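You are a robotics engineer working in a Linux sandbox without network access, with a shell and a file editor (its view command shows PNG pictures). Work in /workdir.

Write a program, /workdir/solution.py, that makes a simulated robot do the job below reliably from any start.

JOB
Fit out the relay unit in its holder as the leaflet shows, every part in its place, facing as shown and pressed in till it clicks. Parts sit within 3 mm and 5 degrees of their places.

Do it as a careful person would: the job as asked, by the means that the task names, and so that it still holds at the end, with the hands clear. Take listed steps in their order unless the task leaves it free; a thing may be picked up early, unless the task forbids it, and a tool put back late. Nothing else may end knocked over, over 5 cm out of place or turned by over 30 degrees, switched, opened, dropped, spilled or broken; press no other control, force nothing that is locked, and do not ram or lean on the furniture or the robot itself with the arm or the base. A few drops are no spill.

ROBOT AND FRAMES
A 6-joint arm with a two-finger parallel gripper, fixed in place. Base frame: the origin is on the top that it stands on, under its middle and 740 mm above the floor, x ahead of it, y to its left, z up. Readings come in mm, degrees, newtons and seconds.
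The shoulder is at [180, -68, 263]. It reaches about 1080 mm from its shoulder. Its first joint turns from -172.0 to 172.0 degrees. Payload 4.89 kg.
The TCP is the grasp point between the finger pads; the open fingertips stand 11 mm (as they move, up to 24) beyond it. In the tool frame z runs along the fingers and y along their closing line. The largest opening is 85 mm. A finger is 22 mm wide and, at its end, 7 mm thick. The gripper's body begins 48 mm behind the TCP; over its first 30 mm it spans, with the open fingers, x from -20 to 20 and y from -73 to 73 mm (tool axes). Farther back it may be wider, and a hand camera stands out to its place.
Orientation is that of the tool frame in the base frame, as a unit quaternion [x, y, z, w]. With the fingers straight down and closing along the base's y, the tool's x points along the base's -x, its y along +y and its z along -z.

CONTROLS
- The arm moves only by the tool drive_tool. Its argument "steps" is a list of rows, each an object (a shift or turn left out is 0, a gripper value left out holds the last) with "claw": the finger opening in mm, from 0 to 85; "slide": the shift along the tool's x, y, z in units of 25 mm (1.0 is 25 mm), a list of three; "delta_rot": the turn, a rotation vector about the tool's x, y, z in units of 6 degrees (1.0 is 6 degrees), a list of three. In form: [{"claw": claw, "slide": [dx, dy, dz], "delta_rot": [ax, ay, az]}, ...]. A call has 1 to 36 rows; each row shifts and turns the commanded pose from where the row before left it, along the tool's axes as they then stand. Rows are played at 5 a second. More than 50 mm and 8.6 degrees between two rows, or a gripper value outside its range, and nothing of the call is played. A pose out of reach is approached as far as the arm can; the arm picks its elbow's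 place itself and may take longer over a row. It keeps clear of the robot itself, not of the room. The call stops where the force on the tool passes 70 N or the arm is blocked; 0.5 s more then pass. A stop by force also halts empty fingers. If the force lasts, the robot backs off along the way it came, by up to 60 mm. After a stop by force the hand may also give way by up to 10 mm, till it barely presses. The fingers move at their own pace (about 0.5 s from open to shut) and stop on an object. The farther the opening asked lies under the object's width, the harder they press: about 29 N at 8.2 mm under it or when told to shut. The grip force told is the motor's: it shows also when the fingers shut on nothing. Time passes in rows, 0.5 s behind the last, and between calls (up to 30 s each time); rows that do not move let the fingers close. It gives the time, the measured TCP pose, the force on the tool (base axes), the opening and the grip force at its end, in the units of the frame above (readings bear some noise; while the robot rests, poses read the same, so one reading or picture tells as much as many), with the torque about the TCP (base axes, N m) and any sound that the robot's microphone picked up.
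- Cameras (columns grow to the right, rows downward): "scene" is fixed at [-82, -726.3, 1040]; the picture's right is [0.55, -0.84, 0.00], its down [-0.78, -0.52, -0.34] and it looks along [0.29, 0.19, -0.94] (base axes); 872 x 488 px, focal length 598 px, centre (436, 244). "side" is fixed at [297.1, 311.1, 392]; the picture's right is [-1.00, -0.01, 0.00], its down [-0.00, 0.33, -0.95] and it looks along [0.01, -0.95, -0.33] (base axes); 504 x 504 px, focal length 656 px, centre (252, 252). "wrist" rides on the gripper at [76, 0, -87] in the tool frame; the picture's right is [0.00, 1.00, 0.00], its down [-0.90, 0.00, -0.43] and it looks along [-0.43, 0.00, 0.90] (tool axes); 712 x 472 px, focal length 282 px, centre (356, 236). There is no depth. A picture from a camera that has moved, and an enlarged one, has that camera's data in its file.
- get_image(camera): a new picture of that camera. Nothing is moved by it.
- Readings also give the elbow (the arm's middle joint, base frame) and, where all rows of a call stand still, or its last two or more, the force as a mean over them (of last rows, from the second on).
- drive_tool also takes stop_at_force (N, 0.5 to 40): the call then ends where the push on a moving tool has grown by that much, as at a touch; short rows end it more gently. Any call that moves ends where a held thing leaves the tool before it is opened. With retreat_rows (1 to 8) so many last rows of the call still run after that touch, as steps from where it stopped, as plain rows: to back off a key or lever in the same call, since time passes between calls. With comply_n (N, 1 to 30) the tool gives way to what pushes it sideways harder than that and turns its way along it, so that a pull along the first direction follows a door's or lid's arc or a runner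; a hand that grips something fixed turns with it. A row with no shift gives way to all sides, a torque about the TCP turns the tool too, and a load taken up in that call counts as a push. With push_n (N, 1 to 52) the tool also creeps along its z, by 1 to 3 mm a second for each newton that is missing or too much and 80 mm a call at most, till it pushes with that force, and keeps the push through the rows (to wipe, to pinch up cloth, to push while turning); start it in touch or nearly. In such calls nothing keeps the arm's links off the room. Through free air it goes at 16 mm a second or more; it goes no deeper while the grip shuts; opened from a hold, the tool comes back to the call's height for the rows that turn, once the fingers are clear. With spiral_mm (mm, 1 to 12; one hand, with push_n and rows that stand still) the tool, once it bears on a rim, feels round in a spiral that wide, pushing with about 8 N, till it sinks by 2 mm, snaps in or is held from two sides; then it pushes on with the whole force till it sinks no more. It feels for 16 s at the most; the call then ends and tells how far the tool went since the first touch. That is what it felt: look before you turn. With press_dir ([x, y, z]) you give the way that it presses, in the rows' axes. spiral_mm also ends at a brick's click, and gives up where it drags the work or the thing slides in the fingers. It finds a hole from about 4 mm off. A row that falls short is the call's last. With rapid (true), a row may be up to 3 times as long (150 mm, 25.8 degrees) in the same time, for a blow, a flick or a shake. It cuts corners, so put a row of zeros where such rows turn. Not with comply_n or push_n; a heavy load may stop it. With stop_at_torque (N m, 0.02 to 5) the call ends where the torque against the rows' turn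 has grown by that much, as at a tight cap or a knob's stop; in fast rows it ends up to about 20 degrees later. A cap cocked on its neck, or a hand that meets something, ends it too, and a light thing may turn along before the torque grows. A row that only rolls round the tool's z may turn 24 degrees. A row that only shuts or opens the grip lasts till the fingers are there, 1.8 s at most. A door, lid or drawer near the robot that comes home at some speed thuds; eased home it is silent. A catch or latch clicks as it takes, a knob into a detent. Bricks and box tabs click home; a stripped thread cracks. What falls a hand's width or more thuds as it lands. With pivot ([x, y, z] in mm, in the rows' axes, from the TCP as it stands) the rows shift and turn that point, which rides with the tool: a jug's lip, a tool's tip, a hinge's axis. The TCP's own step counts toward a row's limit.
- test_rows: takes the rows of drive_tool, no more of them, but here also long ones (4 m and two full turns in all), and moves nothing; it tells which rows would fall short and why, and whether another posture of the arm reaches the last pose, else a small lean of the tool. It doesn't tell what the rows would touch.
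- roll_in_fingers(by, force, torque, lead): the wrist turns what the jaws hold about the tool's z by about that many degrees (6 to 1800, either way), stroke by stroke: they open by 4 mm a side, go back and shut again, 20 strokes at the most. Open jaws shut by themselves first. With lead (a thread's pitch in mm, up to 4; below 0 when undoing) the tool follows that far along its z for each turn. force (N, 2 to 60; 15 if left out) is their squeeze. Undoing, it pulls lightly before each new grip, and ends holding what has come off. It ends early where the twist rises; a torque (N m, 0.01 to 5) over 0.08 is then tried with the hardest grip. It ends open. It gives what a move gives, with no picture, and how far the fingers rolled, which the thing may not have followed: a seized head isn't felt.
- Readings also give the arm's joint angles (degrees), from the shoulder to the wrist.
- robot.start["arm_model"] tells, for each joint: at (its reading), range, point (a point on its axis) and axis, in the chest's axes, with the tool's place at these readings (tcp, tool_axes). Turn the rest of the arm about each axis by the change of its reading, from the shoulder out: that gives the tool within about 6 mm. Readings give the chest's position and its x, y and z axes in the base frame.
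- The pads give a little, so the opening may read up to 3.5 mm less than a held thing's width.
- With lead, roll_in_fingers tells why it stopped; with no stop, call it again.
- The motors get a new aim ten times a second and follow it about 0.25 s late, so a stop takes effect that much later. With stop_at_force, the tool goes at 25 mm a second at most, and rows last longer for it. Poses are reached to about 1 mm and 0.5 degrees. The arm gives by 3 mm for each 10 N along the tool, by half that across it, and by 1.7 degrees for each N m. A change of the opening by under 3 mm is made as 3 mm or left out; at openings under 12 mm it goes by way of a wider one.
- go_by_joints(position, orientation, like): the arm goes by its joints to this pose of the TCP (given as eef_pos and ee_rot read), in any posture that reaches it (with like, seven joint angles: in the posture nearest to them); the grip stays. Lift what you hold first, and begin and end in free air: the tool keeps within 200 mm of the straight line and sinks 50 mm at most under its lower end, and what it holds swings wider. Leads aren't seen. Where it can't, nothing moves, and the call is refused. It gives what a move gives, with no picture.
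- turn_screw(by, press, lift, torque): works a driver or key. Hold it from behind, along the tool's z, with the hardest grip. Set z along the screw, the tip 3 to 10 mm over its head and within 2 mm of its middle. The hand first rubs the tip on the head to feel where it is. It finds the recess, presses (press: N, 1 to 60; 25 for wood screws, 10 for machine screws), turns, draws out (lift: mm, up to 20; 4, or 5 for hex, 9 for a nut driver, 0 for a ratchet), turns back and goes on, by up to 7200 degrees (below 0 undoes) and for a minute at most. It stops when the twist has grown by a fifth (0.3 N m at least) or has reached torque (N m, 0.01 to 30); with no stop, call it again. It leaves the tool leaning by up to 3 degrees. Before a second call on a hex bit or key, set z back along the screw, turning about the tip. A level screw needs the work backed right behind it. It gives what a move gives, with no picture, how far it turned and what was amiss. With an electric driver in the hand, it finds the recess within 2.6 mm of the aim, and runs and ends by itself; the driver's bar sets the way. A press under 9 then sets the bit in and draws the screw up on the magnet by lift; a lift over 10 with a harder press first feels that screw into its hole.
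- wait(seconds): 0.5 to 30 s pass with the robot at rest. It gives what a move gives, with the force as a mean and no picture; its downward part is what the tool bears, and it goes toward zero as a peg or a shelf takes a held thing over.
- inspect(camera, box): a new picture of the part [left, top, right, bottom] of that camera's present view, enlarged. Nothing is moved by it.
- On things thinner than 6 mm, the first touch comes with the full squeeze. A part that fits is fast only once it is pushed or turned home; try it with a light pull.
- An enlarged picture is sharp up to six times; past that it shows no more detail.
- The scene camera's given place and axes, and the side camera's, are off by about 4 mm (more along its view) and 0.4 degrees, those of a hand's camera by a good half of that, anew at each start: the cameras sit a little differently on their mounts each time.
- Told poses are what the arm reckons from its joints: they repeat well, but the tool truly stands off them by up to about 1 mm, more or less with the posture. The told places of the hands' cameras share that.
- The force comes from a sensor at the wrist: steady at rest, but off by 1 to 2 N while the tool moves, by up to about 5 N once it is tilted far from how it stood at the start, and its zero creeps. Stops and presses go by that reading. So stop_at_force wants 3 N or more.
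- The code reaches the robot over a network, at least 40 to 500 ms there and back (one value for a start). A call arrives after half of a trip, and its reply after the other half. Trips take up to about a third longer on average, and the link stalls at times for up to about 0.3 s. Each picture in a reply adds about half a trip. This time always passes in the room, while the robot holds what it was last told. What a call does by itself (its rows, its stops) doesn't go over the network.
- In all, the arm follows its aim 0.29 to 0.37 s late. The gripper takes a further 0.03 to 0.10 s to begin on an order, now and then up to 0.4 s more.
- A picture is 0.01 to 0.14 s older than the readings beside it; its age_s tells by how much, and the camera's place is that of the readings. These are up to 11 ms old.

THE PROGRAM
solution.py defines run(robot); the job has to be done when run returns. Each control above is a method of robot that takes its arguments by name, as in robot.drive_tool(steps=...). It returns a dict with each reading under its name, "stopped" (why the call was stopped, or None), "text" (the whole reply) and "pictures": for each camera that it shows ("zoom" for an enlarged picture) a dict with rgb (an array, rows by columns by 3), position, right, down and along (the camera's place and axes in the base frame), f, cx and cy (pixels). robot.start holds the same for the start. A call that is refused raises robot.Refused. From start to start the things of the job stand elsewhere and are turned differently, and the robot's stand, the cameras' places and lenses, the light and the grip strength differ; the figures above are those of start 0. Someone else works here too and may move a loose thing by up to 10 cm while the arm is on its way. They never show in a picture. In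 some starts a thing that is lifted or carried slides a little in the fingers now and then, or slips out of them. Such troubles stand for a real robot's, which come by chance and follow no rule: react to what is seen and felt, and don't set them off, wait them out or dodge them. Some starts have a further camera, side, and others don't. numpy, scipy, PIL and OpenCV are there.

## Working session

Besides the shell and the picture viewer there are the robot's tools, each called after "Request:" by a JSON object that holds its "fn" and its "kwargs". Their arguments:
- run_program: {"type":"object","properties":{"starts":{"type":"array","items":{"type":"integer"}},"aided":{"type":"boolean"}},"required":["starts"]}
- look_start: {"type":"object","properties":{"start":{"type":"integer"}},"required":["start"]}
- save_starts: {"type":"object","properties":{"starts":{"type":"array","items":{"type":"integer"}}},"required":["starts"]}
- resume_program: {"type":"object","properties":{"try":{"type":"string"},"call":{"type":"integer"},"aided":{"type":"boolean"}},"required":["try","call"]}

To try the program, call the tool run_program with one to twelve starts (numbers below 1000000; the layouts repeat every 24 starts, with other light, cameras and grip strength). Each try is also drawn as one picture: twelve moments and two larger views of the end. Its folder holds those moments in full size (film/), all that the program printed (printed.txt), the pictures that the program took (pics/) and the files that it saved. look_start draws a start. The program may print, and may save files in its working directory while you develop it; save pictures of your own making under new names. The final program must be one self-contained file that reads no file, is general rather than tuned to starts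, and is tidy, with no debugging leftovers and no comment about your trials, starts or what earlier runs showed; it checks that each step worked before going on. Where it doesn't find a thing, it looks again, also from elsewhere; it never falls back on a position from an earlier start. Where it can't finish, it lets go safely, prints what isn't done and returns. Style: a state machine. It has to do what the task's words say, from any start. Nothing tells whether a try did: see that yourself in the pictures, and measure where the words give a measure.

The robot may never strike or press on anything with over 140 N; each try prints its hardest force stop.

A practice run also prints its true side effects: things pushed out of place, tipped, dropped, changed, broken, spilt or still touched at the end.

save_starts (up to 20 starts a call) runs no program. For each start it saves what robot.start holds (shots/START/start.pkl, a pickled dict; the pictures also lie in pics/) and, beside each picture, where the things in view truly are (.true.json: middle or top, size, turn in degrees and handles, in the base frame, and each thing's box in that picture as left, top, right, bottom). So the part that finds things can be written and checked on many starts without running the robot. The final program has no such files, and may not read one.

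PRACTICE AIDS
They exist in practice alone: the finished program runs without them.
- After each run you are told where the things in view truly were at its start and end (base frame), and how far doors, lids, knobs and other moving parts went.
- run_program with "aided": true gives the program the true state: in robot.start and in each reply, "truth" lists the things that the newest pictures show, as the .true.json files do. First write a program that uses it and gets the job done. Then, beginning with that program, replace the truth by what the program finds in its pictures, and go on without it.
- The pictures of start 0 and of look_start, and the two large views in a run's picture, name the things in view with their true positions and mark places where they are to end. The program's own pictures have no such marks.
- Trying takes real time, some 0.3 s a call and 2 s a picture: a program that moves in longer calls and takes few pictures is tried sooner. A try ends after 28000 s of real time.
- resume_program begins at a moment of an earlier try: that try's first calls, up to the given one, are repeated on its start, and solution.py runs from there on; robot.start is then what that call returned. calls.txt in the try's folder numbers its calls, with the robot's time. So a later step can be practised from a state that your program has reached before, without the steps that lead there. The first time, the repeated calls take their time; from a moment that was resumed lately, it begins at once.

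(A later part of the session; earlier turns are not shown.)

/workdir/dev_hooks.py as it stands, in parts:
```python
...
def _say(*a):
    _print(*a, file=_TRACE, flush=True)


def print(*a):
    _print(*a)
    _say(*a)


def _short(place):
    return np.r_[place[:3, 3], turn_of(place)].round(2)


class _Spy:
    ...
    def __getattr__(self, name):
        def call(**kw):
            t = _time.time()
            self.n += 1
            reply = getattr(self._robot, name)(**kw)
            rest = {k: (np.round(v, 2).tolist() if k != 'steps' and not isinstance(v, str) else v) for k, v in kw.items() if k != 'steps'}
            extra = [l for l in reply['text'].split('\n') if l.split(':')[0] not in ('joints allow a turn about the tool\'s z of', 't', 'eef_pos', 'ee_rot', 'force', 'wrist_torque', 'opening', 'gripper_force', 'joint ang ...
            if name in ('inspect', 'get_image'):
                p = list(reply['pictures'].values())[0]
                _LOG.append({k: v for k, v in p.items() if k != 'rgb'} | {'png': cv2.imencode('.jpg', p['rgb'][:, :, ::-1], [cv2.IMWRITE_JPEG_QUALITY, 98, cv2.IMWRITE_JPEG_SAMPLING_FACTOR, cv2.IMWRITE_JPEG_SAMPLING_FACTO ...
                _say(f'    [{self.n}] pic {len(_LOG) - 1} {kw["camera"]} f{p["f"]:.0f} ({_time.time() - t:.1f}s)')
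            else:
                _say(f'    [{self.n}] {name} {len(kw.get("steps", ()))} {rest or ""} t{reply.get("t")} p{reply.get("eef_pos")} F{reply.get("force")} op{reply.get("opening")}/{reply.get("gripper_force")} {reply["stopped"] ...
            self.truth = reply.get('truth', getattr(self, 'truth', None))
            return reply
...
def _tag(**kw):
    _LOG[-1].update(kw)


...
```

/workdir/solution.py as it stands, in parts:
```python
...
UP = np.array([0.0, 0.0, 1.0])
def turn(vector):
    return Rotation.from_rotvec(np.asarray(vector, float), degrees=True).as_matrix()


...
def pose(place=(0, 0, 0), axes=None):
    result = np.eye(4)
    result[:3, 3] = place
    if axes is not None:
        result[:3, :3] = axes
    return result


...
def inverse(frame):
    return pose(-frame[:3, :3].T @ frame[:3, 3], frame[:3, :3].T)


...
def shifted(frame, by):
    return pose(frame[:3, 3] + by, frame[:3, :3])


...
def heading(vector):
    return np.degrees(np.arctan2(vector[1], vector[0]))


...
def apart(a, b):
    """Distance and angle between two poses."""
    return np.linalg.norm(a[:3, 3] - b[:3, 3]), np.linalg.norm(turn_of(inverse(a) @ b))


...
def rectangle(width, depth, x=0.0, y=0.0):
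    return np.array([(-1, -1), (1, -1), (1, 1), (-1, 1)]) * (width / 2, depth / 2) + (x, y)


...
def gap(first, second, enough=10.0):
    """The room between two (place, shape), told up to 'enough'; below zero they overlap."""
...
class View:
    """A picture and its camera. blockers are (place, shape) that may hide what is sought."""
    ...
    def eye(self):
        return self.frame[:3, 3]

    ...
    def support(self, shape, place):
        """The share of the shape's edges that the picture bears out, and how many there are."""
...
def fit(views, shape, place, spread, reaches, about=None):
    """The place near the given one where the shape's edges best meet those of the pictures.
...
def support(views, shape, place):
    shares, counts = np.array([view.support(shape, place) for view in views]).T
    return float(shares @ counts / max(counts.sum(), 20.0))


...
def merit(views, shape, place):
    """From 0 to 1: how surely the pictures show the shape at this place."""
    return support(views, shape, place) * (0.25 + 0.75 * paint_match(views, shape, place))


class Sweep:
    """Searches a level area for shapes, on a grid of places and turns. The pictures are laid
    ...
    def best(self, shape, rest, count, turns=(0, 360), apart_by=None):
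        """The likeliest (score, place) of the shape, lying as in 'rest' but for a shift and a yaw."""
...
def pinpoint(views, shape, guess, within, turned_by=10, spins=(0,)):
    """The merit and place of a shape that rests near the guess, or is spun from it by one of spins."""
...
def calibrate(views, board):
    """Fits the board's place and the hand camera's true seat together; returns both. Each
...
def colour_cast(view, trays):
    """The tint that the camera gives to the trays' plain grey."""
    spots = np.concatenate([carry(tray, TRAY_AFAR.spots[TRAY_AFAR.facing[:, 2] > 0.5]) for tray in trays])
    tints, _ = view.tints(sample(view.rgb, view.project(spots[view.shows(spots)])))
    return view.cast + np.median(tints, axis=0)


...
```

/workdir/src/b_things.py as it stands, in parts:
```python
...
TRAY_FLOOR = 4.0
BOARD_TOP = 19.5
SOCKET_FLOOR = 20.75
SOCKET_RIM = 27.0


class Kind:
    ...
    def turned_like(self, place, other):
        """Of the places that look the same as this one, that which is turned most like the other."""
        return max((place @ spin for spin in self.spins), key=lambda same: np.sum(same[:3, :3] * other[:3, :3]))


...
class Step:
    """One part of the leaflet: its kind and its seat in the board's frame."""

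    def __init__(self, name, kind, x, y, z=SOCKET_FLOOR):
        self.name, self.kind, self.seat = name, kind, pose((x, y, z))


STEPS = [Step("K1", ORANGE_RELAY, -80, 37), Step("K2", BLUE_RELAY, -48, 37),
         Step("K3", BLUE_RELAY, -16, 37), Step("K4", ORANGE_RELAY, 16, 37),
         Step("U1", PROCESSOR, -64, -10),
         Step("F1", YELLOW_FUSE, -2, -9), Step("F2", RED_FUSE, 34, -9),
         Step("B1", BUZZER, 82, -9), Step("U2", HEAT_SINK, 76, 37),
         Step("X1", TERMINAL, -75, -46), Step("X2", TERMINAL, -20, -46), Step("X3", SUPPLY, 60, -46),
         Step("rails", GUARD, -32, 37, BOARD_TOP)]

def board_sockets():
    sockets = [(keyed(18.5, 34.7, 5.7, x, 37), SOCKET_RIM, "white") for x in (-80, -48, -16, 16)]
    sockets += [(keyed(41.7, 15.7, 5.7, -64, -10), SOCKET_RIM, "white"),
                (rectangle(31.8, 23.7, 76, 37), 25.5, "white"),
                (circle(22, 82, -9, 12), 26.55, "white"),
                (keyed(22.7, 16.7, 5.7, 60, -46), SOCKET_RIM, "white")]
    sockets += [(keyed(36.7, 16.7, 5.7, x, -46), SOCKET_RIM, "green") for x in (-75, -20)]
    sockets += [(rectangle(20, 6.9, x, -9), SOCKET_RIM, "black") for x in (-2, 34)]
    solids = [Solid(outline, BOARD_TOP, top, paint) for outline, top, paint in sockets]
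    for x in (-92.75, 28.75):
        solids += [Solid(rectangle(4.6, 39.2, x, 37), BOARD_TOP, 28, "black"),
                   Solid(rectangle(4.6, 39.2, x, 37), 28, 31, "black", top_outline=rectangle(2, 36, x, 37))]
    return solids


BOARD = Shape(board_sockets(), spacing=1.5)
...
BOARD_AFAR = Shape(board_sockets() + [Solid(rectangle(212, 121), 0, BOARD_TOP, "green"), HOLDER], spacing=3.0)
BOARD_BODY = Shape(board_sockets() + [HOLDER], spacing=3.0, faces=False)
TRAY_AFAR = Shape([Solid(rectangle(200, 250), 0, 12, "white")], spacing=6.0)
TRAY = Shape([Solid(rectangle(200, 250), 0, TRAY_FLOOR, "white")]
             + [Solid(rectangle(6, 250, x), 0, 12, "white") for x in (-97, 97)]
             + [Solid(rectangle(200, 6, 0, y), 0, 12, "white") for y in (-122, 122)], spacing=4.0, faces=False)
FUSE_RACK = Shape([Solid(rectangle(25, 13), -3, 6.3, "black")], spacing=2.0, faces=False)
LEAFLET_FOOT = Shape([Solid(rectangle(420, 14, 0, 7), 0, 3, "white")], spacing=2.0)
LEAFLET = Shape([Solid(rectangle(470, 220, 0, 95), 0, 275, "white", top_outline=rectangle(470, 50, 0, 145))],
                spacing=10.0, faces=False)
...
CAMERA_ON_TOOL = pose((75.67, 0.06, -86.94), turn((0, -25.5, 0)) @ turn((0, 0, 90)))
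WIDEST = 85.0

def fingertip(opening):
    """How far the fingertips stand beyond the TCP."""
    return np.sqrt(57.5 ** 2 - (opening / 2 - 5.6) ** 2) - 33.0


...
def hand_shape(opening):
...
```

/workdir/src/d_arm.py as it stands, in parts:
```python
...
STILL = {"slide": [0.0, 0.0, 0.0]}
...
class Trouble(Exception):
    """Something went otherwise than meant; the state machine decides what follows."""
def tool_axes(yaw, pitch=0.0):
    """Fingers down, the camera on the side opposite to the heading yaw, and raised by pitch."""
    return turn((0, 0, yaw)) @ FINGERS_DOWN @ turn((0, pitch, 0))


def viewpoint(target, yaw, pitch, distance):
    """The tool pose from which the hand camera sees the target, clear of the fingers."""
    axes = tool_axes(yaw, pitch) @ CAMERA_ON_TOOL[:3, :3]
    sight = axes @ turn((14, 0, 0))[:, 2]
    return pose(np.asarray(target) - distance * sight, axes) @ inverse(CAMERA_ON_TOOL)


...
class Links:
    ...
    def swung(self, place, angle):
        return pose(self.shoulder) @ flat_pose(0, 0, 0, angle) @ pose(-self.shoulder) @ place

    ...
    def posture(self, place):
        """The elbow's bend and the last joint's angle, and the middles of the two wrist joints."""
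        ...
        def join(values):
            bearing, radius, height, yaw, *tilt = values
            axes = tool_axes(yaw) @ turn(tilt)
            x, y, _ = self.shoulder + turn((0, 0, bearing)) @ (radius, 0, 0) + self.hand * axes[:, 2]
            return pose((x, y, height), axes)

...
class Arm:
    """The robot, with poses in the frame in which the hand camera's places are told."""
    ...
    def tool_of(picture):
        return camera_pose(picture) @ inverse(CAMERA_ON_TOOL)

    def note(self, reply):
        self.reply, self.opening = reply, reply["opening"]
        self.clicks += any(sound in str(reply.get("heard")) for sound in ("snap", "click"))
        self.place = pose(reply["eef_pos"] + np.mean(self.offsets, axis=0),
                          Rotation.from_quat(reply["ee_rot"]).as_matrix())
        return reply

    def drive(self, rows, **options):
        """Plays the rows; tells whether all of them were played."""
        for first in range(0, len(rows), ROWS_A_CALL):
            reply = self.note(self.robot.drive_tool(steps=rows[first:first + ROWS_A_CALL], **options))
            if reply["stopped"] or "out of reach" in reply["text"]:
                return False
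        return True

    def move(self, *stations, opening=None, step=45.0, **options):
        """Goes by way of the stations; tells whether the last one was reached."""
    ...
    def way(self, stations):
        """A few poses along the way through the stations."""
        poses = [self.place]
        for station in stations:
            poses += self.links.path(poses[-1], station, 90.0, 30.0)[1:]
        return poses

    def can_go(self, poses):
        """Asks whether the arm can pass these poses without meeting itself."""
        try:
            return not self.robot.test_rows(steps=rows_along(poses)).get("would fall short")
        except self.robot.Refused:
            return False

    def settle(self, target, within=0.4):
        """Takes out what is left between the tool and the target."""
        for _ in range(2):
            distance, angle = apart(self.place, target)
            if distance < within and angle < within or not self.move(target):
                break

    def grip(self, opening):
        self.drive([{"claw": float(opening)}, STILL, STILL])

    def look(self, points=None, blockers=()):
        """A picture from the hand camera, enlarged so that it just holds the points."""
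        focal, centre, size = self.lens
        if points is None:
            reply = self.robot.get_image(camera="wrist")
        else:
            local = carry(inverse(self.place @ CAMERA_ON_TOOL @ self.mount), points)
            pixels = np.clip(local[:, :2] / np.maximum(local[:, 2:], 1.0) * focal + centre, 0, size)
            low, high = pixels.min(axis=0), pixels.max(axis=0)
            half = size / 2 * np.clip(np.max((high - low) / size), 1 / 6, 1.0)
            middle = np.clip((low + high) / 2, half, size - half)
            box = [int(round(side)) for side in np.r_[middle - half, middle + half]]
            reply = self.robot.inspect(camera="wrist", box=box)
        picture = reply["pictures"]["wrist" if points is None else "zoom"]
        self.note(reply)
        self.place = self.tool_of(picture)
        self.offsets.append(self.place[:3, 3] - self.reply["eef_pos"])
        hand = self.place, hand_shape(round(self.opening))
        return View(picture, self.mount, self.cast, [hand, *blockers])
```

```bash
cd /workdir; cat > src/e_plan.py <<'E'


# --------------------------------------------------------------------------------------
# What is known of the bench, and choosing grasps and views on it
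# --------------------------------------------------------------------------------------

PICK_PLAY, RELEASE_PLAY = 9.0, 6.0
CLEAR_HEIGHT = 60.0


class Part:
    def __init__(self, kind, place):
        self.kind, self.place, self.home = kind, place, False

    @property
    def body(self):
        return self.place, self.kind.shape

    @property
    def middle(self):
        return carry(self.place, self.kind.shape.middle)


class Grasp:
    """The tool's pose in the part's frame, and the width between the pads."""

    def __init__(self, tool, width):
        self.tool, self.width = tool, width

    def opening(self, play):
        return max(self.width + play, 13.0)


def pitch_of(tool):
    return np.degrees(np.arctan2(tool[2, 0], -tool[2, 2]))


def lowest(place, shape):
    return carry(place, shape.corners)[:, 2].min()


def holds(kind, axis, axes):
    """Tool poses with these axes whose pads lie on the part's body and on nothing else of it,
    the deepest first, each with the area that a pad covers."""
    middle, half = kind.body.mean(axis=1), np.diff(kind.body, axis=1)[:, 0] / 2
    first, second = (k for k in range(3) if k != axis)
    face = np.zeros((225, 3))
    face[:, [first, second]] = np.stack(np.meshgrid(*[np.arange(-7, 8) / 7.5] * 2), axis=-1).reshape(-1, 2)
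    across, along = (face * half) @ axes[:, 0], (face * half) @ axes[:, 2]
    extent = half @ np.abs(axes[:, 2])
    proud = kind.shape.points[np.abs(kind.shape.points[:, axis] - middle[axis]) > half[axis] + 0.7] - middle
    stop = (proud @ axes[:, 2])[np.abs(proud @ axes[:, 0]) < 12].min(initial=np.inf) - 1.8
    for depth in np.arange(min(extent, 18.0 - extent, stop), 4.0 - extent, -1.0):
        area = np.mean((np.abs(across) < 11) & (along < depth)) * 4 * half[first] * half[second]
        yield pose(middle + axes[:, 2] * (depth - fingertip(2 * half[axis])), axes), area


class Bench:
    """The places of the board, the trays, the leaflet and the parts."""

    def __init__(self, links, board, trays, leaflet):
        self.links, self.board, self.trays, self.leaflet = links, board, trays, leaflet
        self.parts, self.racks = [], []

    def loose(self, kind):
        return [part for part in self.parts if part.kind is kind and not part.home]

    def missing(self, kind):
        return sum(step.kind is kind for step in STEPS) - sum(part.kind is kind for part in self.parts)

    def bodies(self, but=None):
        return [part.body for part in self.parts if part is not but]

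    def obstacles(self, but=None):
        fixed = [(self.board, BOARD_BODY)] + [(tray, TRAY) for tray in self.trays]
        return fixed + [(rack, FUSE_RACK) for rack in self.racks] + self.bodies(but)

    def floor(self, point):
        """The level frame of what lies under the point: a tray, else the table."""
        for tray in self.trays:
            if np.all(np.abs(carry(inverse(tray), point)[:2]) < TRAY.corners.max(axis=0)[:2]):
                return shifted(tray, TRAY_FLOOR * UP)
        return self.board

    def spares_leaflet(self, tool):
        back, (stand,) = inverse(self.leaflet), LEAFLET.solids
        wrist = carry(back, self.links.posture(tool)[2:])
        return stand.depth(carry(back @ tool, hand_shape(WIDEST // 2).points)).max() < 0 and stand.depth(wrist).max() < -60

    def room(self, tool, openings, but):
        """The least room round the hand at these openings, down to the table and to all else."""
        hands = [(tool, hand_shape(round(opening))) for opening in openings]
        return min(min(lowest(*hand), *(gap(hand, other) for other in self.obstacles(but))) for hand in hands)

    def strain(self, tool):
        """What it costs to have the tool there; infinite if the arm can't, or would meet the leaflet."""
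        return self.links.strain(tool) if self.spares_leaflet(tool) else np.inf

    def grasps(self, part, goal):
        """Grasps that take the part where it is and set it down at the goal, the best first."""
        kind, ways = part.kind, []
        for axis, side, angle in product(range(3), (1, -1), range(0, 360, 5)):
            closing, width = side * np.eye(3)[axis], float(np.diff(kind.body[axis])[0])
            if width > 70 or max(abs(part.place[2, :3] @ closing), abs(goal[2, :3] @ closing)) > 0.3:
                continue
            pointing = turn(closing * angle) @ np.eye(3)[axis - 1]
            axes = np.c_[np.cross(closing, pointing), closing, pointing]
            if not all(-33 < pitch_of(place[:3, :3] @ axes) < 67 for place in (part.place, goal)):
                continue
            for tool, area in islice(holds(kind, axis, axes), 1):
                cost = width / 10 + 100 / max(area, 1.0)
                for end in (part.place @ tool, goal @ tool):
                    cost += abs(pitch_of(end)) / 20 + max(0.0, end[:3, 0] @ self.board[:3, 1])
                    cost += max(self.strain(end), self.strain(shifted(end, CLEAR_HEIGHT * UP)))
                if np.isfinite(cost):
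                    ways.append((cost, axis, axes, width))
        for _, axis, axes, width in sorted(ways, key=lambda way: way[0]):
            for tool, area in holds(kind, axis, axes):
                grasp = Grasp(tool, width)
                if area > 25 and all(self.room(place @ tool, (width, grasp.opening(play)), part) > 2.0
                                     for place, play in ((part.place, PICK_PLAY), (goal, RELEASE_PLAY))):
                    yield grasp
                    break

    def vantages(self, target, distance, side=0):
        """Tool poses from which the camera sees the target, the best first. side turns the
        camera's place round the target, from the board's front."""
        ways = []
        for swerve, pitch in product((0, 30, -30, 60, -60, 90, -90, 135, -135), (25, 15, 5, -5, -15)):
            tool = viewpoint(target, heading(self.board[:3, 1]) + side + swerve, pitch, distance)
            ways.append((abs(swerve) / 45 + (25 - pitch) / 20 + self.strain(tool), tool))
        return [tool for cost, tool in sorted(ways, key=lambda way: way[0]) if np.isfinite(cost)]
E
cat > main.py <<'E'


# --------------------------------------------------------------------------------------
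# The job
# --------------------------------------------------------------------------------------

SEEN = 0.55
PUSHES = (15, 25, 35, 45)
TRIES_A_STEP = 12
KINDS = sorted(dict.fromkeys(step.kind for step in STEPS), key=lambda kind: -kind.shape.radius)


class State(Enum):
    FIND_UNIT = auto()
    MEASURE = auto()
    SURVEY = auto()
    CHOOSE = auto()
    SEARCH = auto()
    APPROACH = auto()
    GRASP = auto()
    CARRY = auto()
    ALIGN = auto()
    PRESS = auto()
    RELEASE = auto()
    TAMP = auto()
    RECOVER = auto()
    LEAVE = auto()
    END = auto()


def surround(place, shape, margin):
    """Points round the shape, for framing a picture."""
    corners = carry(place, shape.corners)
    return np.concatenate([corners + margin * np.array([x, y, 0]) for x, y in rectangle(2, 2)])


class Job:
    """The state machine. Each state is the method of that name, and returns the next state."""

    def __init__(self, robot):
        self.robot, self.arm = robot, Arm(robot)
        self.bench, self.steps, self.tries = None, list(STEPS), 0
        self.part = self.hold = self.in_hand = None
        self.last_seen, self.ruled_out, self.clicks = None, [], 0

    def run(self):
        state = State.FIND_UNIT
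        while state is not State.END:
            _say('>>', state.name, self.steps[0].name if self.steps else '')  # dev
            try:
                state = getattr(self, state.name.lower())()
            except (Trouble, self.robot.Refused) as trouble:
                print(f"{self.step.name}, {state.name.lower()}: {trouble}")
                self.tries += 1
                state = State.RECOVER if self.tries < TRIES_A_STEP else State.LEAVE

    @property
    def step(self):
        return self.steps[0]

    @property
    def seat(self):
        return self.bench.board @ self.step.seat

    # ---- Moving and looking ----

    def raised(self, tool, level=CLEAR_HEIGHT):
        """The tool pose, lifted till the hand and its load are above the level."""
        bottom = lowest(tool, hand_shape(round(self.arm.opening)))
        if self.in_hand is not None:
            bottom = min(bottom, lowest(tool @ self.in_hand, self.part.kind.shape))
        return shifted(tool, UP * max(0.0, level - bottom))

    def route(self, target):
        return self.raised(self.arm.place), self.raised(target), target

    def passable(self, *stations):
        poses = self.arm.way(stations)
        return all(map(self.bench.spares_leaflet, poses[1:])) and self.arm.can_go(poses)

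    def go(self, *stations, **options):
        if not self.arm.move(*stations, **options):
            raise Trouble(self.arm.reply["stopped"] or "the arm fell short")

    def look(self, points=None):
        view = self.arm.look(points, self.bench.bodies(but=self.part))
        _tag(step=self.step.name, opening=self.arm.opening, mount=self.arm.mount, cast=self.arm.cast, in_hand=self.in_hand, board=self.bench.board, place=self.part and self.part.place)  # dev
        return view

    def go_to_see(self, target, distance, side=0):
        for tool in self.bench.vantages(target, distance, side)[:8]:
            if self.passable(*self.route(tool)):
                return self.go(*self.route(tool))
        raise Trouble("no way to a viewpoint")

    # ---- Finding things ----

    def find_unit(self):
        """Finds the board from afar, then the trays and the leaflet from above it."""
        arm = self.arm
        table = pose(arm.links.shoulder * (1, 1, 0))
        views = View(self.robot.get_image(camera="scene")["pictures"]["scene"]), arm.look()
        guesses = [guess for view in views for guess in Sweep([view], table, (950, 950), 6, 140).best(BOARD_AFAR, np.eye(4), 6)
                   if all(apart(guess[1], wrong)[0] > 60 for wrong in self.ruled_out)]
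        _, board = max(guesses, key=lambda guess: guess[0])
        above = viewpoint(carry(board, (0, 50, 0)), heading(board[:3, 1]), 15 - 10 * (self.tries % 3), 450)
        swing = arm.links.swing(above[:3, 3]) - arm.links.swing(arm.place[:3, 3])
        high = shifted(arm.place, UP * max(0.0, 320 - arm.place[2, 3]))
        for share in (0, 0.2, 0.35, 0.5, 0.75):
            if arm.can_go(arm.way((arm.links.swung(high, share * swing), above))):
                self.go(arm.links.swung(high, share * swing), above, opening=12)
                break
        view = arm.look()
        _tag(tag='over')  # dev
        score, nearer = Sweep([view], board, (80, 80), 3, 140).best(BOARD_AFAR, np.eye(4), 1)[0]
        if score < 0.5:
            self.ruled_out.append(board)
            raise Trouble("the relay unit isn't there")
        board = nearer
        trays = Sweep([view], board, (450, 250), 6, 170).best(TRAY_AFAR, np.eye(4), 2, (-90, 90))
        if trays[1][0] < 0.5:
            raise Trouble("a tray doesn't show")
        _say('board', score, 'trays', trays[0][0], trays[1][0])  # dev
        trays = [tray for _, tray in trays]
        arm.cast = colour_cast(view, trays)
        view.cast = arm.cast
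        view.blockers += [(board, BOARD_BODY)] + [(tray, TRAY_AFAR) for tray in trays]
        behind = Sweep([view], board @ pose((0, 190, 0)), (200, 90), 4, 220)
        _say('leaflet', [(round(m, 2), _short(inverse(board) @ p)) for m, p in behind.best(LEAFLET_FOOT, np.eye(4), 2, (-30, 30))])  # dev
        self.bench = Bench(arm.links, board, trays, behind.best(LEAFLET_FOOT, np.eye(4), 1, (-30, 30))[0][1])
        self.ruled_out = []
        return State.MEASURE

    def measure(self):
        """Looks at the board from several sides, for its exact place and the camera's."""
        bench, views = self.bench, []
        for along, side, pitch, distance in ((0, 0, 25, 260), (-50, 0, -5, 160), (50, -90, -12, 170),
                                             (-40, -90, 20, 170), (0, -140, 15, 200)):
            tool = viewpoint(carry(bench.board, (along, 0, 25)), heading(bench.board[:3, 1]) + side, pitch, distance)
            if self.passable(*self.route(tool)):
                self.go(*self.route(tool))
                views.append(self.look(surround(bench.board, BOARD, 6)))
        if len(views) < 3:
            raise Trouble("too few views of the board")
        board, mount = calibrate(views, bench.board)
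        _say('board', _short(board), 'mount', _short(mount), 'cast', self.arm.cast, len(views), support(views, BOARD, board))  # dev
        if support(views, BOARD, board) < 0.5:
            raise Trouble("the sockets don't show clearly")
        bench.board, self.arm.mount = board, mount
        return State.SURVEY

    def survey(self):
        """Notes the parts that stand in the trays, the farther tray first."""
        bench = self.bench
        for tray in sorted(bench.trays, key=lambda tray: -np.linalg.norm(tray[:2, 3])):
            self.go_to_see(tray[:3, 3] + 25 * bench.board[:3, 1], 290)
            view = self.look(carry(tray, TRAY.corners * (1, 1, 3)))
            sweep = Sweep([view], tray, (105, 130), 2, 75)
            for kind in KINDS:
                for score, place in self.sightings(sweep, kind, [kind.upright], SEEN + 0.05):
                    if bench.missing(kind) and self.is_free(kind, place):
                        bench.parts.append(Part(kind, place))
                        bench.racks += [place] if kind.rack else []
                        _say('found', kind.name, round(score, 2), _short(place))  # dev
        self.tries = 0
        return State.CHOOSE

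    def is_free(self, kind, place):
        return all(gap((place, kind.shape), body) > -2.5 for body in self.bench.bodies(but=self.part))

    def sightings(self, sweep, kind, rests, least):
        """The (merit, place) at which the sweep's pictures show a part of this kind, the best first."""
        found = []
        for rest in rests:
            for score, rough in sweep.best(kind.shape, shifted(rest, TRAY_FLOOR * UP), 3):
                floor = self.bench.floor(carry(rough, kind.shape.middle))
                rough = shifted(rough, (floor[2, 3] - TRAY_FLOOR) * UP)
                if score > 0.4 and self.is_free(kind, rough):
                    score, place = pinpoint(sweep.views, kind.shape, rough, 9, spins=(0, 180))
                    found.append((score, kind.turned_like(place, floor)))
        return sorted((option for option in found if option[0] > least), key=lambda option: -option[0])

    def search(self):
        """Looks for a part of the kind that is due: where it was last, then farther off."""
        bench, kind = self.bench, self.step.kind
        self.part = None
        spots = [tray[:3, 3] for tray in bench.trays] + [bench.board[:3, 3]]
        if self.last_seen is not None:
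            spots = [self.last_seen * (1, 1, 0)] + sorted(spots, key=lambda spot: np.linalg.norm(spot - self.last_seen))
        for spot in spots:
            self.go_to_see(spot, 290, (0, -70, 70)[self.tries % 3])
            area = pose(spot, bench.board[:3, :3])
            view = self.look(carry(area, np.c_[rectangle(260, 260), np.zeros(4)]))
            _tag(tag='search')  # dev
            sweep = Sweep([view], area, (150, 150), 2, 80)
            found = self.sightings(sweep, kind, [np.eye(4)] + kind.fallen + [kind.upright] * bool(kind.rack), 0.4)
            _say('search', [(round(m, 2), _short(p)) for m, p in found[:4]])  # dev
            for _, place in found[:2]:
                self.go_to_see(carry(place, kind.shape.middle), 150 + kind.shape.radius, -45)
                close = self.look(surround(place, kind.shape, 15))
                _tag(tag='close')  # dev
                score, place = pinpoint([close], kind.shape, place, 10, spins=(0, 180))
                _say('close', round(score, 2), _short(place))  # dev
                if score > SEEN:
                    bench.parts.append(Part(kind, kind.turned_like(place, bench.floor(place[:3, 3]))))
                    return State.CHOOSE
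        self.tries += 3
        raise Trouble(f"no {kind.name} is to be seen")

    def lose_part(self, near, why):
        self.bench.parts.remove(self.part)
        self.part, self.in_hand, self.last_seen = None, None, near
        raise Trouble(why)

    # ---- Fitting a part ----

    def choose(self):
        """Picks the part for the step that is due, and a grasp for it."""
        bench, kind = self.bench, self.step.kind
        if not bench.loose(kind):
            return State.SEARCH
        for self.part in sorted(bench.loose(kind), key=lambda part: apart(part.place, bench.board)[0]):
            for self.hold in islice(bench.grasps(self.part, self.seat), 10):
                start, end = self.part.place @ self.hold.tool, self.seat @ self.hold.tool
                if self.passable(*self.route(start), self.raised(start, 90), self.raised(end, 90), end):
                    _say('grasp', kind.name, _short(self.part.place), 'pitch', round(pitch_of(start)), round(pitch_of(end)), 'yaw', round(heading(start[:3, 1]) - 90), 'w', self.hold.width, 'z', _short(self.hold.tool)[:3])  # dev
                    return State.APPROACH
        self.tries += 6
        raise Trouble(f"no way to grasp the {kind.name}")

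    def approach(self):
        """Hovers over the part and makes sure of its place."""
        part, kind = self.part, self.part.kind
        hover = self.raised(part.place @ self.hold.tool)
        self.go(*self.route(hover), opening=self.hold.opening(PICK_PLAY))
        view = self.look(surround(*part.body, 16))
        score, place = pinpoint([view], kind.shape, part.place, 10, spins=(0, 180))
        place = kind.turned_like(place, part.place)
        _say('hover', round(score, 2), _short(inverse(part.place) @ place))  # dev
        if score < SEEN:
            self.lose_part(part.middle, f"the {kind.name} isn't where it was")
        distance, angle = apart(part.place, place)
        part.place = place
        return State.GRASP if distance < 4 and angle < 6 else State.CHOOSE

    def grasp(self):
        """Lowers the fingers round the part, checks that it is between them, and shuts them."""
        arm, part, shape = self.arm, self.part, self.part.kind.shape
        tool = part.place @ self.hold.tool
        self.go(self.raised(tool), shifted(tool, 25 * UP))
        self.go(tool, step=8, stop_at_force=8)
        view = self.look(surround(*part.body, 6))
        place = fit([view], shape, part.place, (1, 1, 0.2, 0.2, 0.2, 2), (1.0, 0.7, 0.5))
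        _say('at', round(merit([view], shape, place), 2), _short(inverse(part.place) @ place), 'tool off', _short(inverse(place @ self.hold.tool) @ arm.place))  # dev
        if merit([view], shape, place) < 0.4:
            raise Trouble(f"the {part.kind.name} isn't between the fingers")
        part.place = place
        in_hand = inverse(arm.place) @ place
        arm.grip(0)
        if not -3.6 < arm.opening - self.hold.width < 1.5:
            arm.grip(self.hold.opening(PICK_PLAY))
            raise Trouble(f"the grip on the {part.kind.name} is amiss")
        self.in_hand, self.clicks = in_hand, arm.clicks
        return State.CARRY

    def check_grip(self):
        if self.arm.opening < self.hold.width - 3.6:
            _say('LOST', self.arm.reply['text'])  # dev
            self.lose_part(self.arm.place[:3, 3], f"the {self.part.kind.name} slipped from the fingers")

    def carry(self):
        self.go(*self.route(self.raised(self.seat @ inverse(self.in_hand))), step=30)
        self.check_grip()
        return State.ALIGN

    def sight_part_and_socket(self):
        """Measures the part in the fingers and the board under it, in one picture."""
        arm, bench, shape = self.arm, self.bench, self.part.kind.shape
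        socket = carry(self.seat, np.c_[rectangle(80, 70), np.full(4, 5)])
        view = self.look(np.r_[surround(arm.place @ self.in_hand, shape, 8), socket])
        pads = arm.place @ pose((0, 0, 18))
        place = fit([view], shape, arm.place @ self.in_hand, (1.5, 1, 1.5, 1, 3, 2), (1.5, 1.0, 0.7, 0.5), pads)
        _say('held', round(support([view], shape, place), 2), round(merit([view], shape, place), 2), _short(inverse(pads) @ place @ inverse(arm.place @ self.in_hand) @ pads))  # dev
        if support([view], shape, place) < 0.5:
            print(self.step.name, 'poorly seen in hand')  # dev
        self.in_hand = inverse(arm.place) @ place
        view.blockers.append((place, shape))
        board = fit([view], BOARD, bench.board, (0.7, 0.7, 0.3, 0.05, 0.05, 0.2), (1.2, 0.8, 0.5), self.seat)
        _say('board', round(support([view], BOARD, board), 2), _short(inverse(self.seat) @ board @ self.step.seat))  # dev
        bench.board = board

    def align(self):
        """Brings the part's foot just over its socket."""
        self.sight_part_and_socket()
        tool = self.seat @ inverse(self.in_hand)
        self.go(self.raised(tool), self.raised(tool, self.step.mouth + 5))
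        self.check_grip()
        self.sight_part_and_socket()
        self.arm.settle(self.raised(self.seat @ inverse(self.in_hand), self.step.mouth + 4))
        return State.PRESS

    def push(self, force):
        self.arm.drive([STILL] * 5, push_n=force, press_dir=(-self.arm.place[2, :3]).tolist())

    def press(self):
        """Feels for the socket, then pushes harder by stages till the part clicks."""
        arm = self.arm
        tool = self.seat @ inverse(self.in_hand)
        arm.move(shifted(tool, -UP), step=1.2, stop_at_force=4)
        _say('touch', _short(inverse(self.seat) @ arm.place @ self.in_hand))  # dev
        for force in PUSHES:
            if arm.clicks > self.clicks:
                break
            self.check_grip()
            self.push(force)
            _say('push', force, _short(inverse(self.seat) @ arm.place @ self.in_hand))  # dev
            if force > 20 and arm.place[2, 3] - tool[2, 3] > 4.5 and arm.clicks == self.clicks:
                raise Trouble(f"the {self.part.kind.name} didn't enter its socket")
        return State.RELEASE

    def release(self):
        """Lets go, rises, and looks at how the part sits."""
        arm, part = self.arm, self.part
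        arm.grip(self.hold.opening(RELEASE_PLAY))
        part.place, self.in_hand = self.seat, None
        self.go(self.raised(arm.place, CLEAR_HEIGHT + 5))
        view = self.look(surround(*part.body, 10))
        place = fit([view], part.kind.shape, self.seat, (0.4, 0.4, 3, 1, 1, 1), (2, 1.5, 1.0, 0.7, 0.5))
        _say('seated', round(support([view], part.kind.shape, place), 2), _short(inverse(self.seat) @ place))  # dev
        return self.step_done() if arm.clicks > self.clicks else State.TAMP

    def tamp(self):
        """Presses on the part's top with the shut fingers."""
        arm, kind = self.arm, self.part.kind
        top = carry(self.seat, np.r_[kind.body[:2].mean(axis=1), kind.body[2, 1]])
        tool = pose(top + fingertip(0) * UP, tool_axes(heading(self.seat[:3, 1])))
        self.go(*self.route(self.raised(tool, CLEAR_HEIGHT + 5)), opening=0)
        arm.move(tool, step=3, stop_at_force=4)
        for force in PUSHES:
            if arm.clicks == self.clicks:
                self.push(force)
                _say('tamp', force, arm.place[2, 3] - tool[2, 3])  # dev
        self.go(self.raised(arm.place, CLEAR_HEIGHT + 5))
        if arm.clicks == self.clicks:
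            print(self.step.name, 'NO CLICK')  # dev
        return self.step_done()

    def step_done(self):
        self.part.home, self.part = True, None
        self.steps.pop(0)
        self.tries, self.last_seen = 0, None
        return State.CHOOSE if self.steps else State.LEAVE

    # ---- When something has gone wrong, and the end ----

    def recover(self):
        """Goes on from what the hand now holds."""
        if self.bench is None or not self.bench.parts:
            return State.FIND_UNIT
        if self.in_hand is not None:
            self.arm.drive([STILL] * 3)
            self.check_grip()
            return State.CARRY
        return State.CHOOSE

    def leave(self):
        self.arm.move(self.raised(self.arm.place, 150))
        if self.steps:
            print("Not done:", ", ".join(f"{step.kind.name} at {step.name}" for step in self.steps))
        return State.END


def run(robot):
    Job(robot).run()
E
python3 - <<'E'
p='/workdir/src/b_things.py'; s=open(p).read()
s=s.replace('''    """One part of the leaflet: its kind and its seat in the board's frame."""

    def __init__(self, name, kind, x, y, z=SOCKET_FLOOR):
        self.name, self.kind, self.seat = name, kind, pose((x, y, z))''','''    """One part of the leaflet: its kind, its seat in the board's frame, and its socket's height."""

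    def __init__(self, name, kind, x, y, z=SOCKET_FLOOR, mouth=SOCKET_RIM):
        self.name, self.kind, self.seat, self.mouth = name, kind, pose((x, y, z)), mouth''')
s=s.replace('37, BOARD_TOP)]','37, BOARD_TOP, RAIL_TOP)]').replace('SOCKET_RIM = 27.0\n','SOCKET_RIM = 27.0\nRAIL_TOP = 31.0\n').replace('28, 31, "black"','28, RAIL_TOP, "black"').replace('WIDEST = 85.0','WIDEST = 85')
open(p,'w').write(s)
p='/workdir/src/d_arm.py'; s=open(p).read()
s=s.replace("        self.note(reply)\n        self.place = self.tool_of(picture)","        _say('keys', list(reply)) if len(self.offsets) < 4 else 0  # dev\n        self.place = self.tool_of(picture)")
open(p,'w').write(s)
p='/workdir/dev_hooks.py'; s=open(p).read()
s=s.replace('''            extra = [l for''','''            extra = [l[:90] for''')
s=s.replace('''{reply["stopped"] or ""} {" | ".join(extra)[:400]}''','''{" | ".join(extra)[:300]}''')
s=s.replace("'call': self.n, 'camera': kw['camera']}","'call': self.n, 'camera': kw['camera'], 'truth': reply.get('truth')}")
s=s.replace("cv2.IMWRITE_JPEG_QUALITY, 98","cv2.IMWRITE_JPEG_QUALITY, 97")
open(p,'w').write(s)
E
cat > build.sh <<'E'
#!/bin/bash
# usage: build.sh main.py [final]
cd /workdir
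if [ "$2" = final ]; then cat src/[a-e]_*.py $1 | grep -v '  # dev$' > solution.py
else cat src/[a-e]_*.py $1 dev_hooks.py > solution.py; fi
python3 -m py_compile solution.py && wc -l solution.py
E
./build.sh main.py; python3 -c "import pyflakes" 2>&1
```

```text
1489 solution.py
Traceback (most recent call last):
  File "<string>", line 1, in <module>
    import pyflakes
ModuleNotFoundError: No module named 'pyflakes'
```

Request:
{"fn": "run_program", "kwargs": {"starts": [1,2], "aided": true}}

```text
start 1: the program ran to its end; ended at 352 s after 264 calls; force stops 0; side effects: none; picture: runs/013_start1/film.png
truly, at the start (base frame, mm): power relay middle [177.0, -361.0, 18.0], turned -66.0 degrees; power relay middle [149.0, -276.0, 18.0], turned -82.0 degrees; power relay middle [243.0, -340.0, 18.0], turned -58.0 degrees; power relay middle [216.0, -254.0, 18.0], turned -77.0 degrees; blade fuse middle [218.0, -845.0, 17.0], turned -90.0 degrees; blade fuse middle [218.0, -895.0, 17.0], turned -90.0 degrees; terminal block middle [276.0, -825.0, 16.0], turned -82.0 degrees; terminal block middle [276.0, -915.0, 16.0], turned -96.0 degrees; supply block middle [331.0, -825.0, 16.0], turned -98.0 degrees; processor module middle [331.0, -910.0, 13.0], turned -85.0 degrees; heat sink middle [383.0, -825.0, 17.0], turned -78.0 degrees; buzzer middle [383.0, -910.0, 14.0], turned -90.0 degrees; relay guard middle [303.0, -274.0, 21.0], turned -70.0 degrees; relay unit middle [273.0, -600.0, 18.0], turned -90.0 degrees; relay kit tray middle [234.0, -296.0, 6.0], turned -72.0 degrees
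truly, at the end (base frame, mm): power relay middle [310.0, -519.0, 34.0], turned -91.0 degrees; power relay middle [149.0, -276.0, 18.0], turned -82.0 degrees; power relay middle [243.0, -340.0, 18.0], turned -58.0 degrees; power relay middle [216.0, -254.0, 18.0], turned -77.0 degrees; blade fuse middle [218.0, -845.0, 17.0], turned -90.0 degrees; blade fuse middle [218.0, -895.0, 17.0], turned -90.0 degrees; terminal block middle [276.0, -825.0, 16.0], turned -82.0 degrees; terminal block middle [276.0, -915.0, 16.0], turned -96.0 degrees; supply block middle [331.0, -825.0, 16.0], turned -98.0 degrees; processor module middle [331.0, -910.0, 13.0], turned -85.0 degrees; heat sink middle [383.0, -825.0, 17.0], turned -78.0 degrees; buzzer middle [383.0, -910.0, 14.0], turned -90.0 degrees; relay guard middle [303.0, -274.0, 21.0], turned -70.0 degrees; relay unit middle [274.0, -599.0, 18.0], turned -90.0 degrees; leaflet middle [533.0, -491.0, 133.0], turned -100.0 degrees; relay kit tray middle [234.0, -296.0, 6.0], turned -72.0 degrees
K1, release: the arm fell short
K1, release: the arm fell short
K1, release: the arm fell short
K1, release: the arm fell short
K1, release: the arm fell short
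K1, release: the arm fell short
K1, release: the arm fell short
K1, release: the arm fell short
K1, release: the arm fell short
K1, release: the arm fell short
K1, release: the arm fell short
K1, release: the arm fell short
Not done: orange relay at K1, blue relay at K2, blue relay at K3, orange relay at K4, processor module at U1, yellow fuse at F1, red fuse at F2, buzzer at B1, heat sink at U2, terminal block at X1, terminal block at X2, supply block at X3, relay guard at rails

start 2: the program ran to its end; ended at 229 s after 173 calls; force stops 0; side effects: unit relay is still touched; picture: runs/013_start2/film.png
truly, at the start (base frame, mm): power relay middle [188.0, -313.0, 18.0], turned -99.0 degrees; power relay middle [211.0, -226.0, 18.0], turned -115.0 degrees; power relay middle [255.0, -331.0, 18.0], turned -91.0 degrees; power relay middle [278.0, -244.0, 18.0], turned -110.0 degrees; blade fuse middle [216.0, -837.0, 17.0], turned -85.0 degrees; blade fuse middle [220.0, -887.0, 17.0], turned -85.0 degrees; terminal block middle [272.0, -812.0, 16.0], turned -77.0 degrees; terminal block middle [280.0, -902.0, 16.0], turned -91.0 degrees; supply block middle [327.0, -807.0, 16.0], turned -93.0 degrees; processor module middle [334.0, -892.0, 13.0], turned -80.0 degrees; heat sink middle [379.0, -803.0, 17.0], turned -73.0 degrees; buzzer middle [386.0, -887.0, 14.0], turned -85.0 degrees; relay guard middle [341.0, -307.0, 21.0], turned -103.0 degrees; relay unit middle [273.0, -550.0, 18.0], turned -90.0 degrees; leaflet middle [560.0, -600.0, 133.0], turned -87.0 degrees; relay kit tray middle [272.0, -288.0, 6.0], turned -105.0 degrees
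truly, at the end (base frame, mm): power relay middle [310.0, -467.0, 155.0], turned -88.0 degrees; power relay middle [211.0, -226.0, 18.0], turned -115.0 degrees; power relay middle [255.0, -331.0, 18.0], turned -91.0 degrees; power relay middle [278.0, -244.0, 18.0], turned -110.0 degrees; blade fuse middle [216.0, -837.0, 17.0], turned -85.0 degrees; blade fuse middle [220.0, -887.0, 17.0], turned -85.0 degrees; terminal block middle [272.0, -812.0, 16.0], turned -77.0 degrees; terminal block middle [280.0, -902.0, 16.0], turned -91.0 degrees; supply block middle [327.0, -807.0, 16.0], turned -93.0 degrees; processor module middle [334.0, -892.0, 13.0], turned -80.0 degrees; heat sink middle [379.0, -803.0, 17.0], turned -73.0 degrees; buzzer middle [386.0, -887.0, 14.0], turned -85.0 degrees; relay guard middle [341.0, -307.0, 21.0], turned -103.0 degrees; relay unit middle [268.0, -516.0, 26.0], turned -87.0 degrees; relay kit tray middle [272.0, -288.0, 6.0], turned -105.0 degrees; leaflet middle [560.0, -600.0, 133.0], turned -87.0 degrees
K1, release: the arm fell short
K1, release: the arm fell short
K1, release: the arm fell short
K1, release: the arm fell short
K1, release: the arm fell short
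K1, press: the orange relay didn't enter its socket
K1, carry: the arm fell short
K1, press: the orange relay didn't enter its socket
K1, carry: the arm fell short
K1, press: the orange relay didn't enter its socket
K1, carry: the arm fell short
K1, press: the orange relay didn't enter its socket
Not done: orange relay at K1, blue relay at K2, blue relay at K3, orange relay at K4, processor module at U1, yellow fuse at F1, red fuse at F2, buzzer at B1, heat sink at U2, terminal block at X1, terminal block at X2, supply block at X3, relay guard at rails
```

```bash
cd /workdir; grep -v "pic " runs/013_start1/trace.txt | cut -c1-200 | head -75
```

```text
>> FIND_UNIT K1
keys ['stopped', 'text', 'taken', 'truth', 'pictures']
    [3] test_rows 7  tNone pNone FNone opNone/None every row is in reach (1.9s)
    [4] drive_tool 16  t7.0 p[403.4, -593.6, 345.7] F[-0.2, -0.1, 0.0] op11.6/0.0  (3.1s)
keys ['stopped', 'text', 'taken', 'truth', 'pictures']
board 0.768419623374939 trays 0.8932594656944275 0.7354690432548523
leaflet [(0.62, array([-124.  ,  162.  ,    0.  ,    0.  ,    0.  ,  -10.37])), (0.45, array([-200.  ,  258.  ,    0.  ,    0.  ,    0.  ,  -23.46]))]
>> MEASURE K1
    [6] test_rows 5  tNone pNone FNone opNone/None every row is in reach (0.5s)
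    [7] drive_tool 6  t9.7 p[363.7, -602.8, 166.9] F[-0.4, 0.4, 0.1] op11.6/0.1  (2.1s)
keys ['stopped', 'text', '3.15 times; it has an f, cx and cy of its own', 'truth', 'pictures']
    [9] test_rows 4  tNone pNone FNone opNone/None every row is in reach (0.3s)
    [10] drive_tool 5  t11.8 p[310.3, -553.2, 98.9] F[-0.6, 0.9, 0.2] op11.6/0.0  (1.7s)
    [12] test_rows 6  tNone pNone FNone opNone/None every row is in reach (0.3s)
    [13] drive_tool 13  t15.4 p[271.3, -676.6, 111.0] F[0.6, 0.1, 0.4] op11.6/0.1  (3.8s)
    [15] test_rows 4  tNone pNone FNone opNone/None every row is in reach (0.3s)
    [16] drive_tool 7  t17.9 p[271.9, -629.4, 85.8] F[0.3, 1.3, 0.7] op11.6/0.1  (2.2s)
    [18] test_rows 4  tNone pNone FNone opNone/None every row is in reach (0.3s)
    [19] drive_tool 10  t20.9 p[223.7, -643.4, 121.3] F[1.3, 0.7, -0.2] op11.6/0.1  (2.6s)
board [ 273.23 -600.01    0.37    0.03   -0.11  -89.91] mount [ 2.39  0.06 -3.21 -0.08  0.02 -0.06] cast [-0.01 -0.01] 5 0.7629559368729374
>> SURVEY K1
    [21] test_rows 8  tNone pNone FNone opNone/None every row is in reach (1.0s)
    [22] drive_tool 23  t27.6 p[413.0, -822.2, 170.5] F[-1.2, -0.6, 0.3] op11.6/0.1  (4.9s)
found processor module 0.78 [ 331.83 -910.53    3.45    0.14    0.25  -84.48]
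found heat sink 0.73 [ 383.38 -824.81    4.17   -0.08   -0.15  -77.74]
found terminal block 0.86 [ 276.39 -825.3     3.73    0.38    0.21  -82.29]
found terminal block 0.85 [ 276.37 -825.32    3.72    0.35    0.24  -82.47]
found supply block 0.86 [ 331.46 -825.32    3.97   -0.04    0.08  -97.36]
found buzzer 0.68 [ 383.75 -909.32    3.69    0.06    0.02  -89.62]
    [24] test_rows 9  tNone pNone FNone opNone/None every row is in reach (1.7s)
    [25] drive_tool 14  t33.7 p[329.0, -303.1, 186.3] F[-0.1, 0.4, 0.3] op11.6/0.2  (2.4s)
found orange relay 0.87 [ 216.58 -254.62    3.9    -0.02    0.04  -77.62]
found orange relay 0.87 [ 177.36 -362.24    4.05   -0.25   -0.37  -65.65]
found blue relay 0.87 [ 244.31 -340.68    3.87   -0.27   -0.25  -57.7 ]
found blue relay 0.79 [ 149.57 -276.07    4.     -0.3    -0.32  -82.02]
>> CHOOSE K1
    [27] test_rows 10  tNone pNone FNone opNone/None every row is in reach (2.9s)
grasp orange relay [ 177.36 -362.24    4.05   -0.25   -0.37  -65.65] pitch 0 0 yaw 24 w 12.6 z [ 0. -2. 37.]
>> APPROACH K1
    [28] drive_tool 7  t39.4 p[174.9, -361.6, 84.1] F[-0.2, 0.4, 0.8] op21.6/0.2  (2.0s)
hover 0.96 [-0.64  0.93  0.35  0.15  0.14 -0.42]
>> GRASP K1
    [30] drive_tool 4  t41.3 p[174.7, -362.1, 66.7] F[0.7, -0.1, 0.7] op21.6/0.0  (1.8s)
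    [31] drive_tool 5 {'stop_at_force': 8} t43.3 p[175.1, -362.0, 41.8] F[-0.1, 0.7, 0.8] op21.6/0.1  (1.8s)
at 0.93 [ 0.1   0.05  0.14  0.08  0.04 -0.06] tool off [ 0.03 -0.24 -0.4   0.25  0.24 -0.03]
    [33] drive_tool 3  t45.1 p[175.1, -362.0, 41.7] F[0.3, 0.6, 1.3] op12.8/38.2  (2.1s)
>> CARRY K1
    [34] drive_tool 11  t48.0 p[307.2, -519.7, 97.3] F[0.0, 0.5, 0.8] op12.8/37.7  (4.9s)
>> ALIGN K1
held 0.92 0.79 [-0.07 -0.2   0.14  0.35  0.1  -0.12]
board 0.81 [-0.16 -0.03  0.29 -0.01 -0.01 -0.03]
    [36] drive_tool 4  t49.9 p[307.0, -519.5, 70.1] F[-0.6, 0.4, 0.8] op12.8/38.2  (2.1s)
held 0.93 0.74 [ 0.02  0.01 -0.07  0.04 -0.03  0.03]
board 0.84 [ 0.12  0.11  0.09 -0.   -0.   -0.02]
    [38] drive_tool 2  t51.3 p[306.9, -519.4, 67.5] F[0.2, 0.4, 0.7] op12.8/37.7  (1.7s)
    [39] drive_tool 2  t52.4 p[307.0, -519.5, 69.5] F[-0.2, 0.9, 0.8] op12.8/37.6  (2.3s)
>> PRESS K1
    [40] drive_tool 11 {'stop_at_force': 4} t54.6 p[306.9, -519.5, 64.4] F[0.2, 0.8, 1.9] op12.8/38.2 stopped in row 8: the force on the tool changed by as much as was asked; the commanded pos (3.6s)
touch [-0.05 -0.03  5.39  0.1  -0.31  0.14]
    [41] drive_tool 5 {'push_n': 15, 'press_dir': [-0.0, 0.0, 1.0]} t56.4 p[306.8, -519.9, 61.8] F[-1.0, 4.0, 13.0] op12.8/38.3  (2.6s)
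push 15 [ 0.13  0.02  2.8   0.33  0.03 -0.21]
    [42] drive_tool 5 {'push_n': 25, 'press_dir': [0.0, -0.0, 1.0]} t58.1 p[307.3, -520.0, 58.1] F[-1.9, 8.1, 25.6] op12.8/38.3 heard: snap (3.3s)
push 25 [ 0.15  0.44 -0.91  0.21  0.15 -0.21]
>> RELEASE K1
    [43] drive_tool 3  t60.3 p[307.3, -520.0, 58.3] F[0.2, 1.0, 1.0] op18.4/0.1  (2.2s)
    [44] drive_tool 2  t61.5 p[307.0, -519.5, 79.6] F[0.8, 0.1, 0.5] op18.9/0.1  (1.2s)
K1, release: the arm fell short
>> RECOVER K1
>> CHOOSE K1
    [45] test_rows 6  tNone pNone FNone opNone/None every row is in reach (0.9s)
grasp orange relay [ 310.15 -519.89   21.48    0.01   -0.1   -89.96] pitch 0 0 yaw 0 w 12.6 z [ 0. -2. 37.]
>> APPROACH K1
    [46] drive_tool 4  t63.4 p[306.7, -519.7, 84.3] F[-0.3, 0.0, 0.4] op21.6/0.0  (1.3s)
hover 0.71 [ 0.12 -0.46  0.37 -0.03  0.01 -0.1 ]
>> GRASP K1
```

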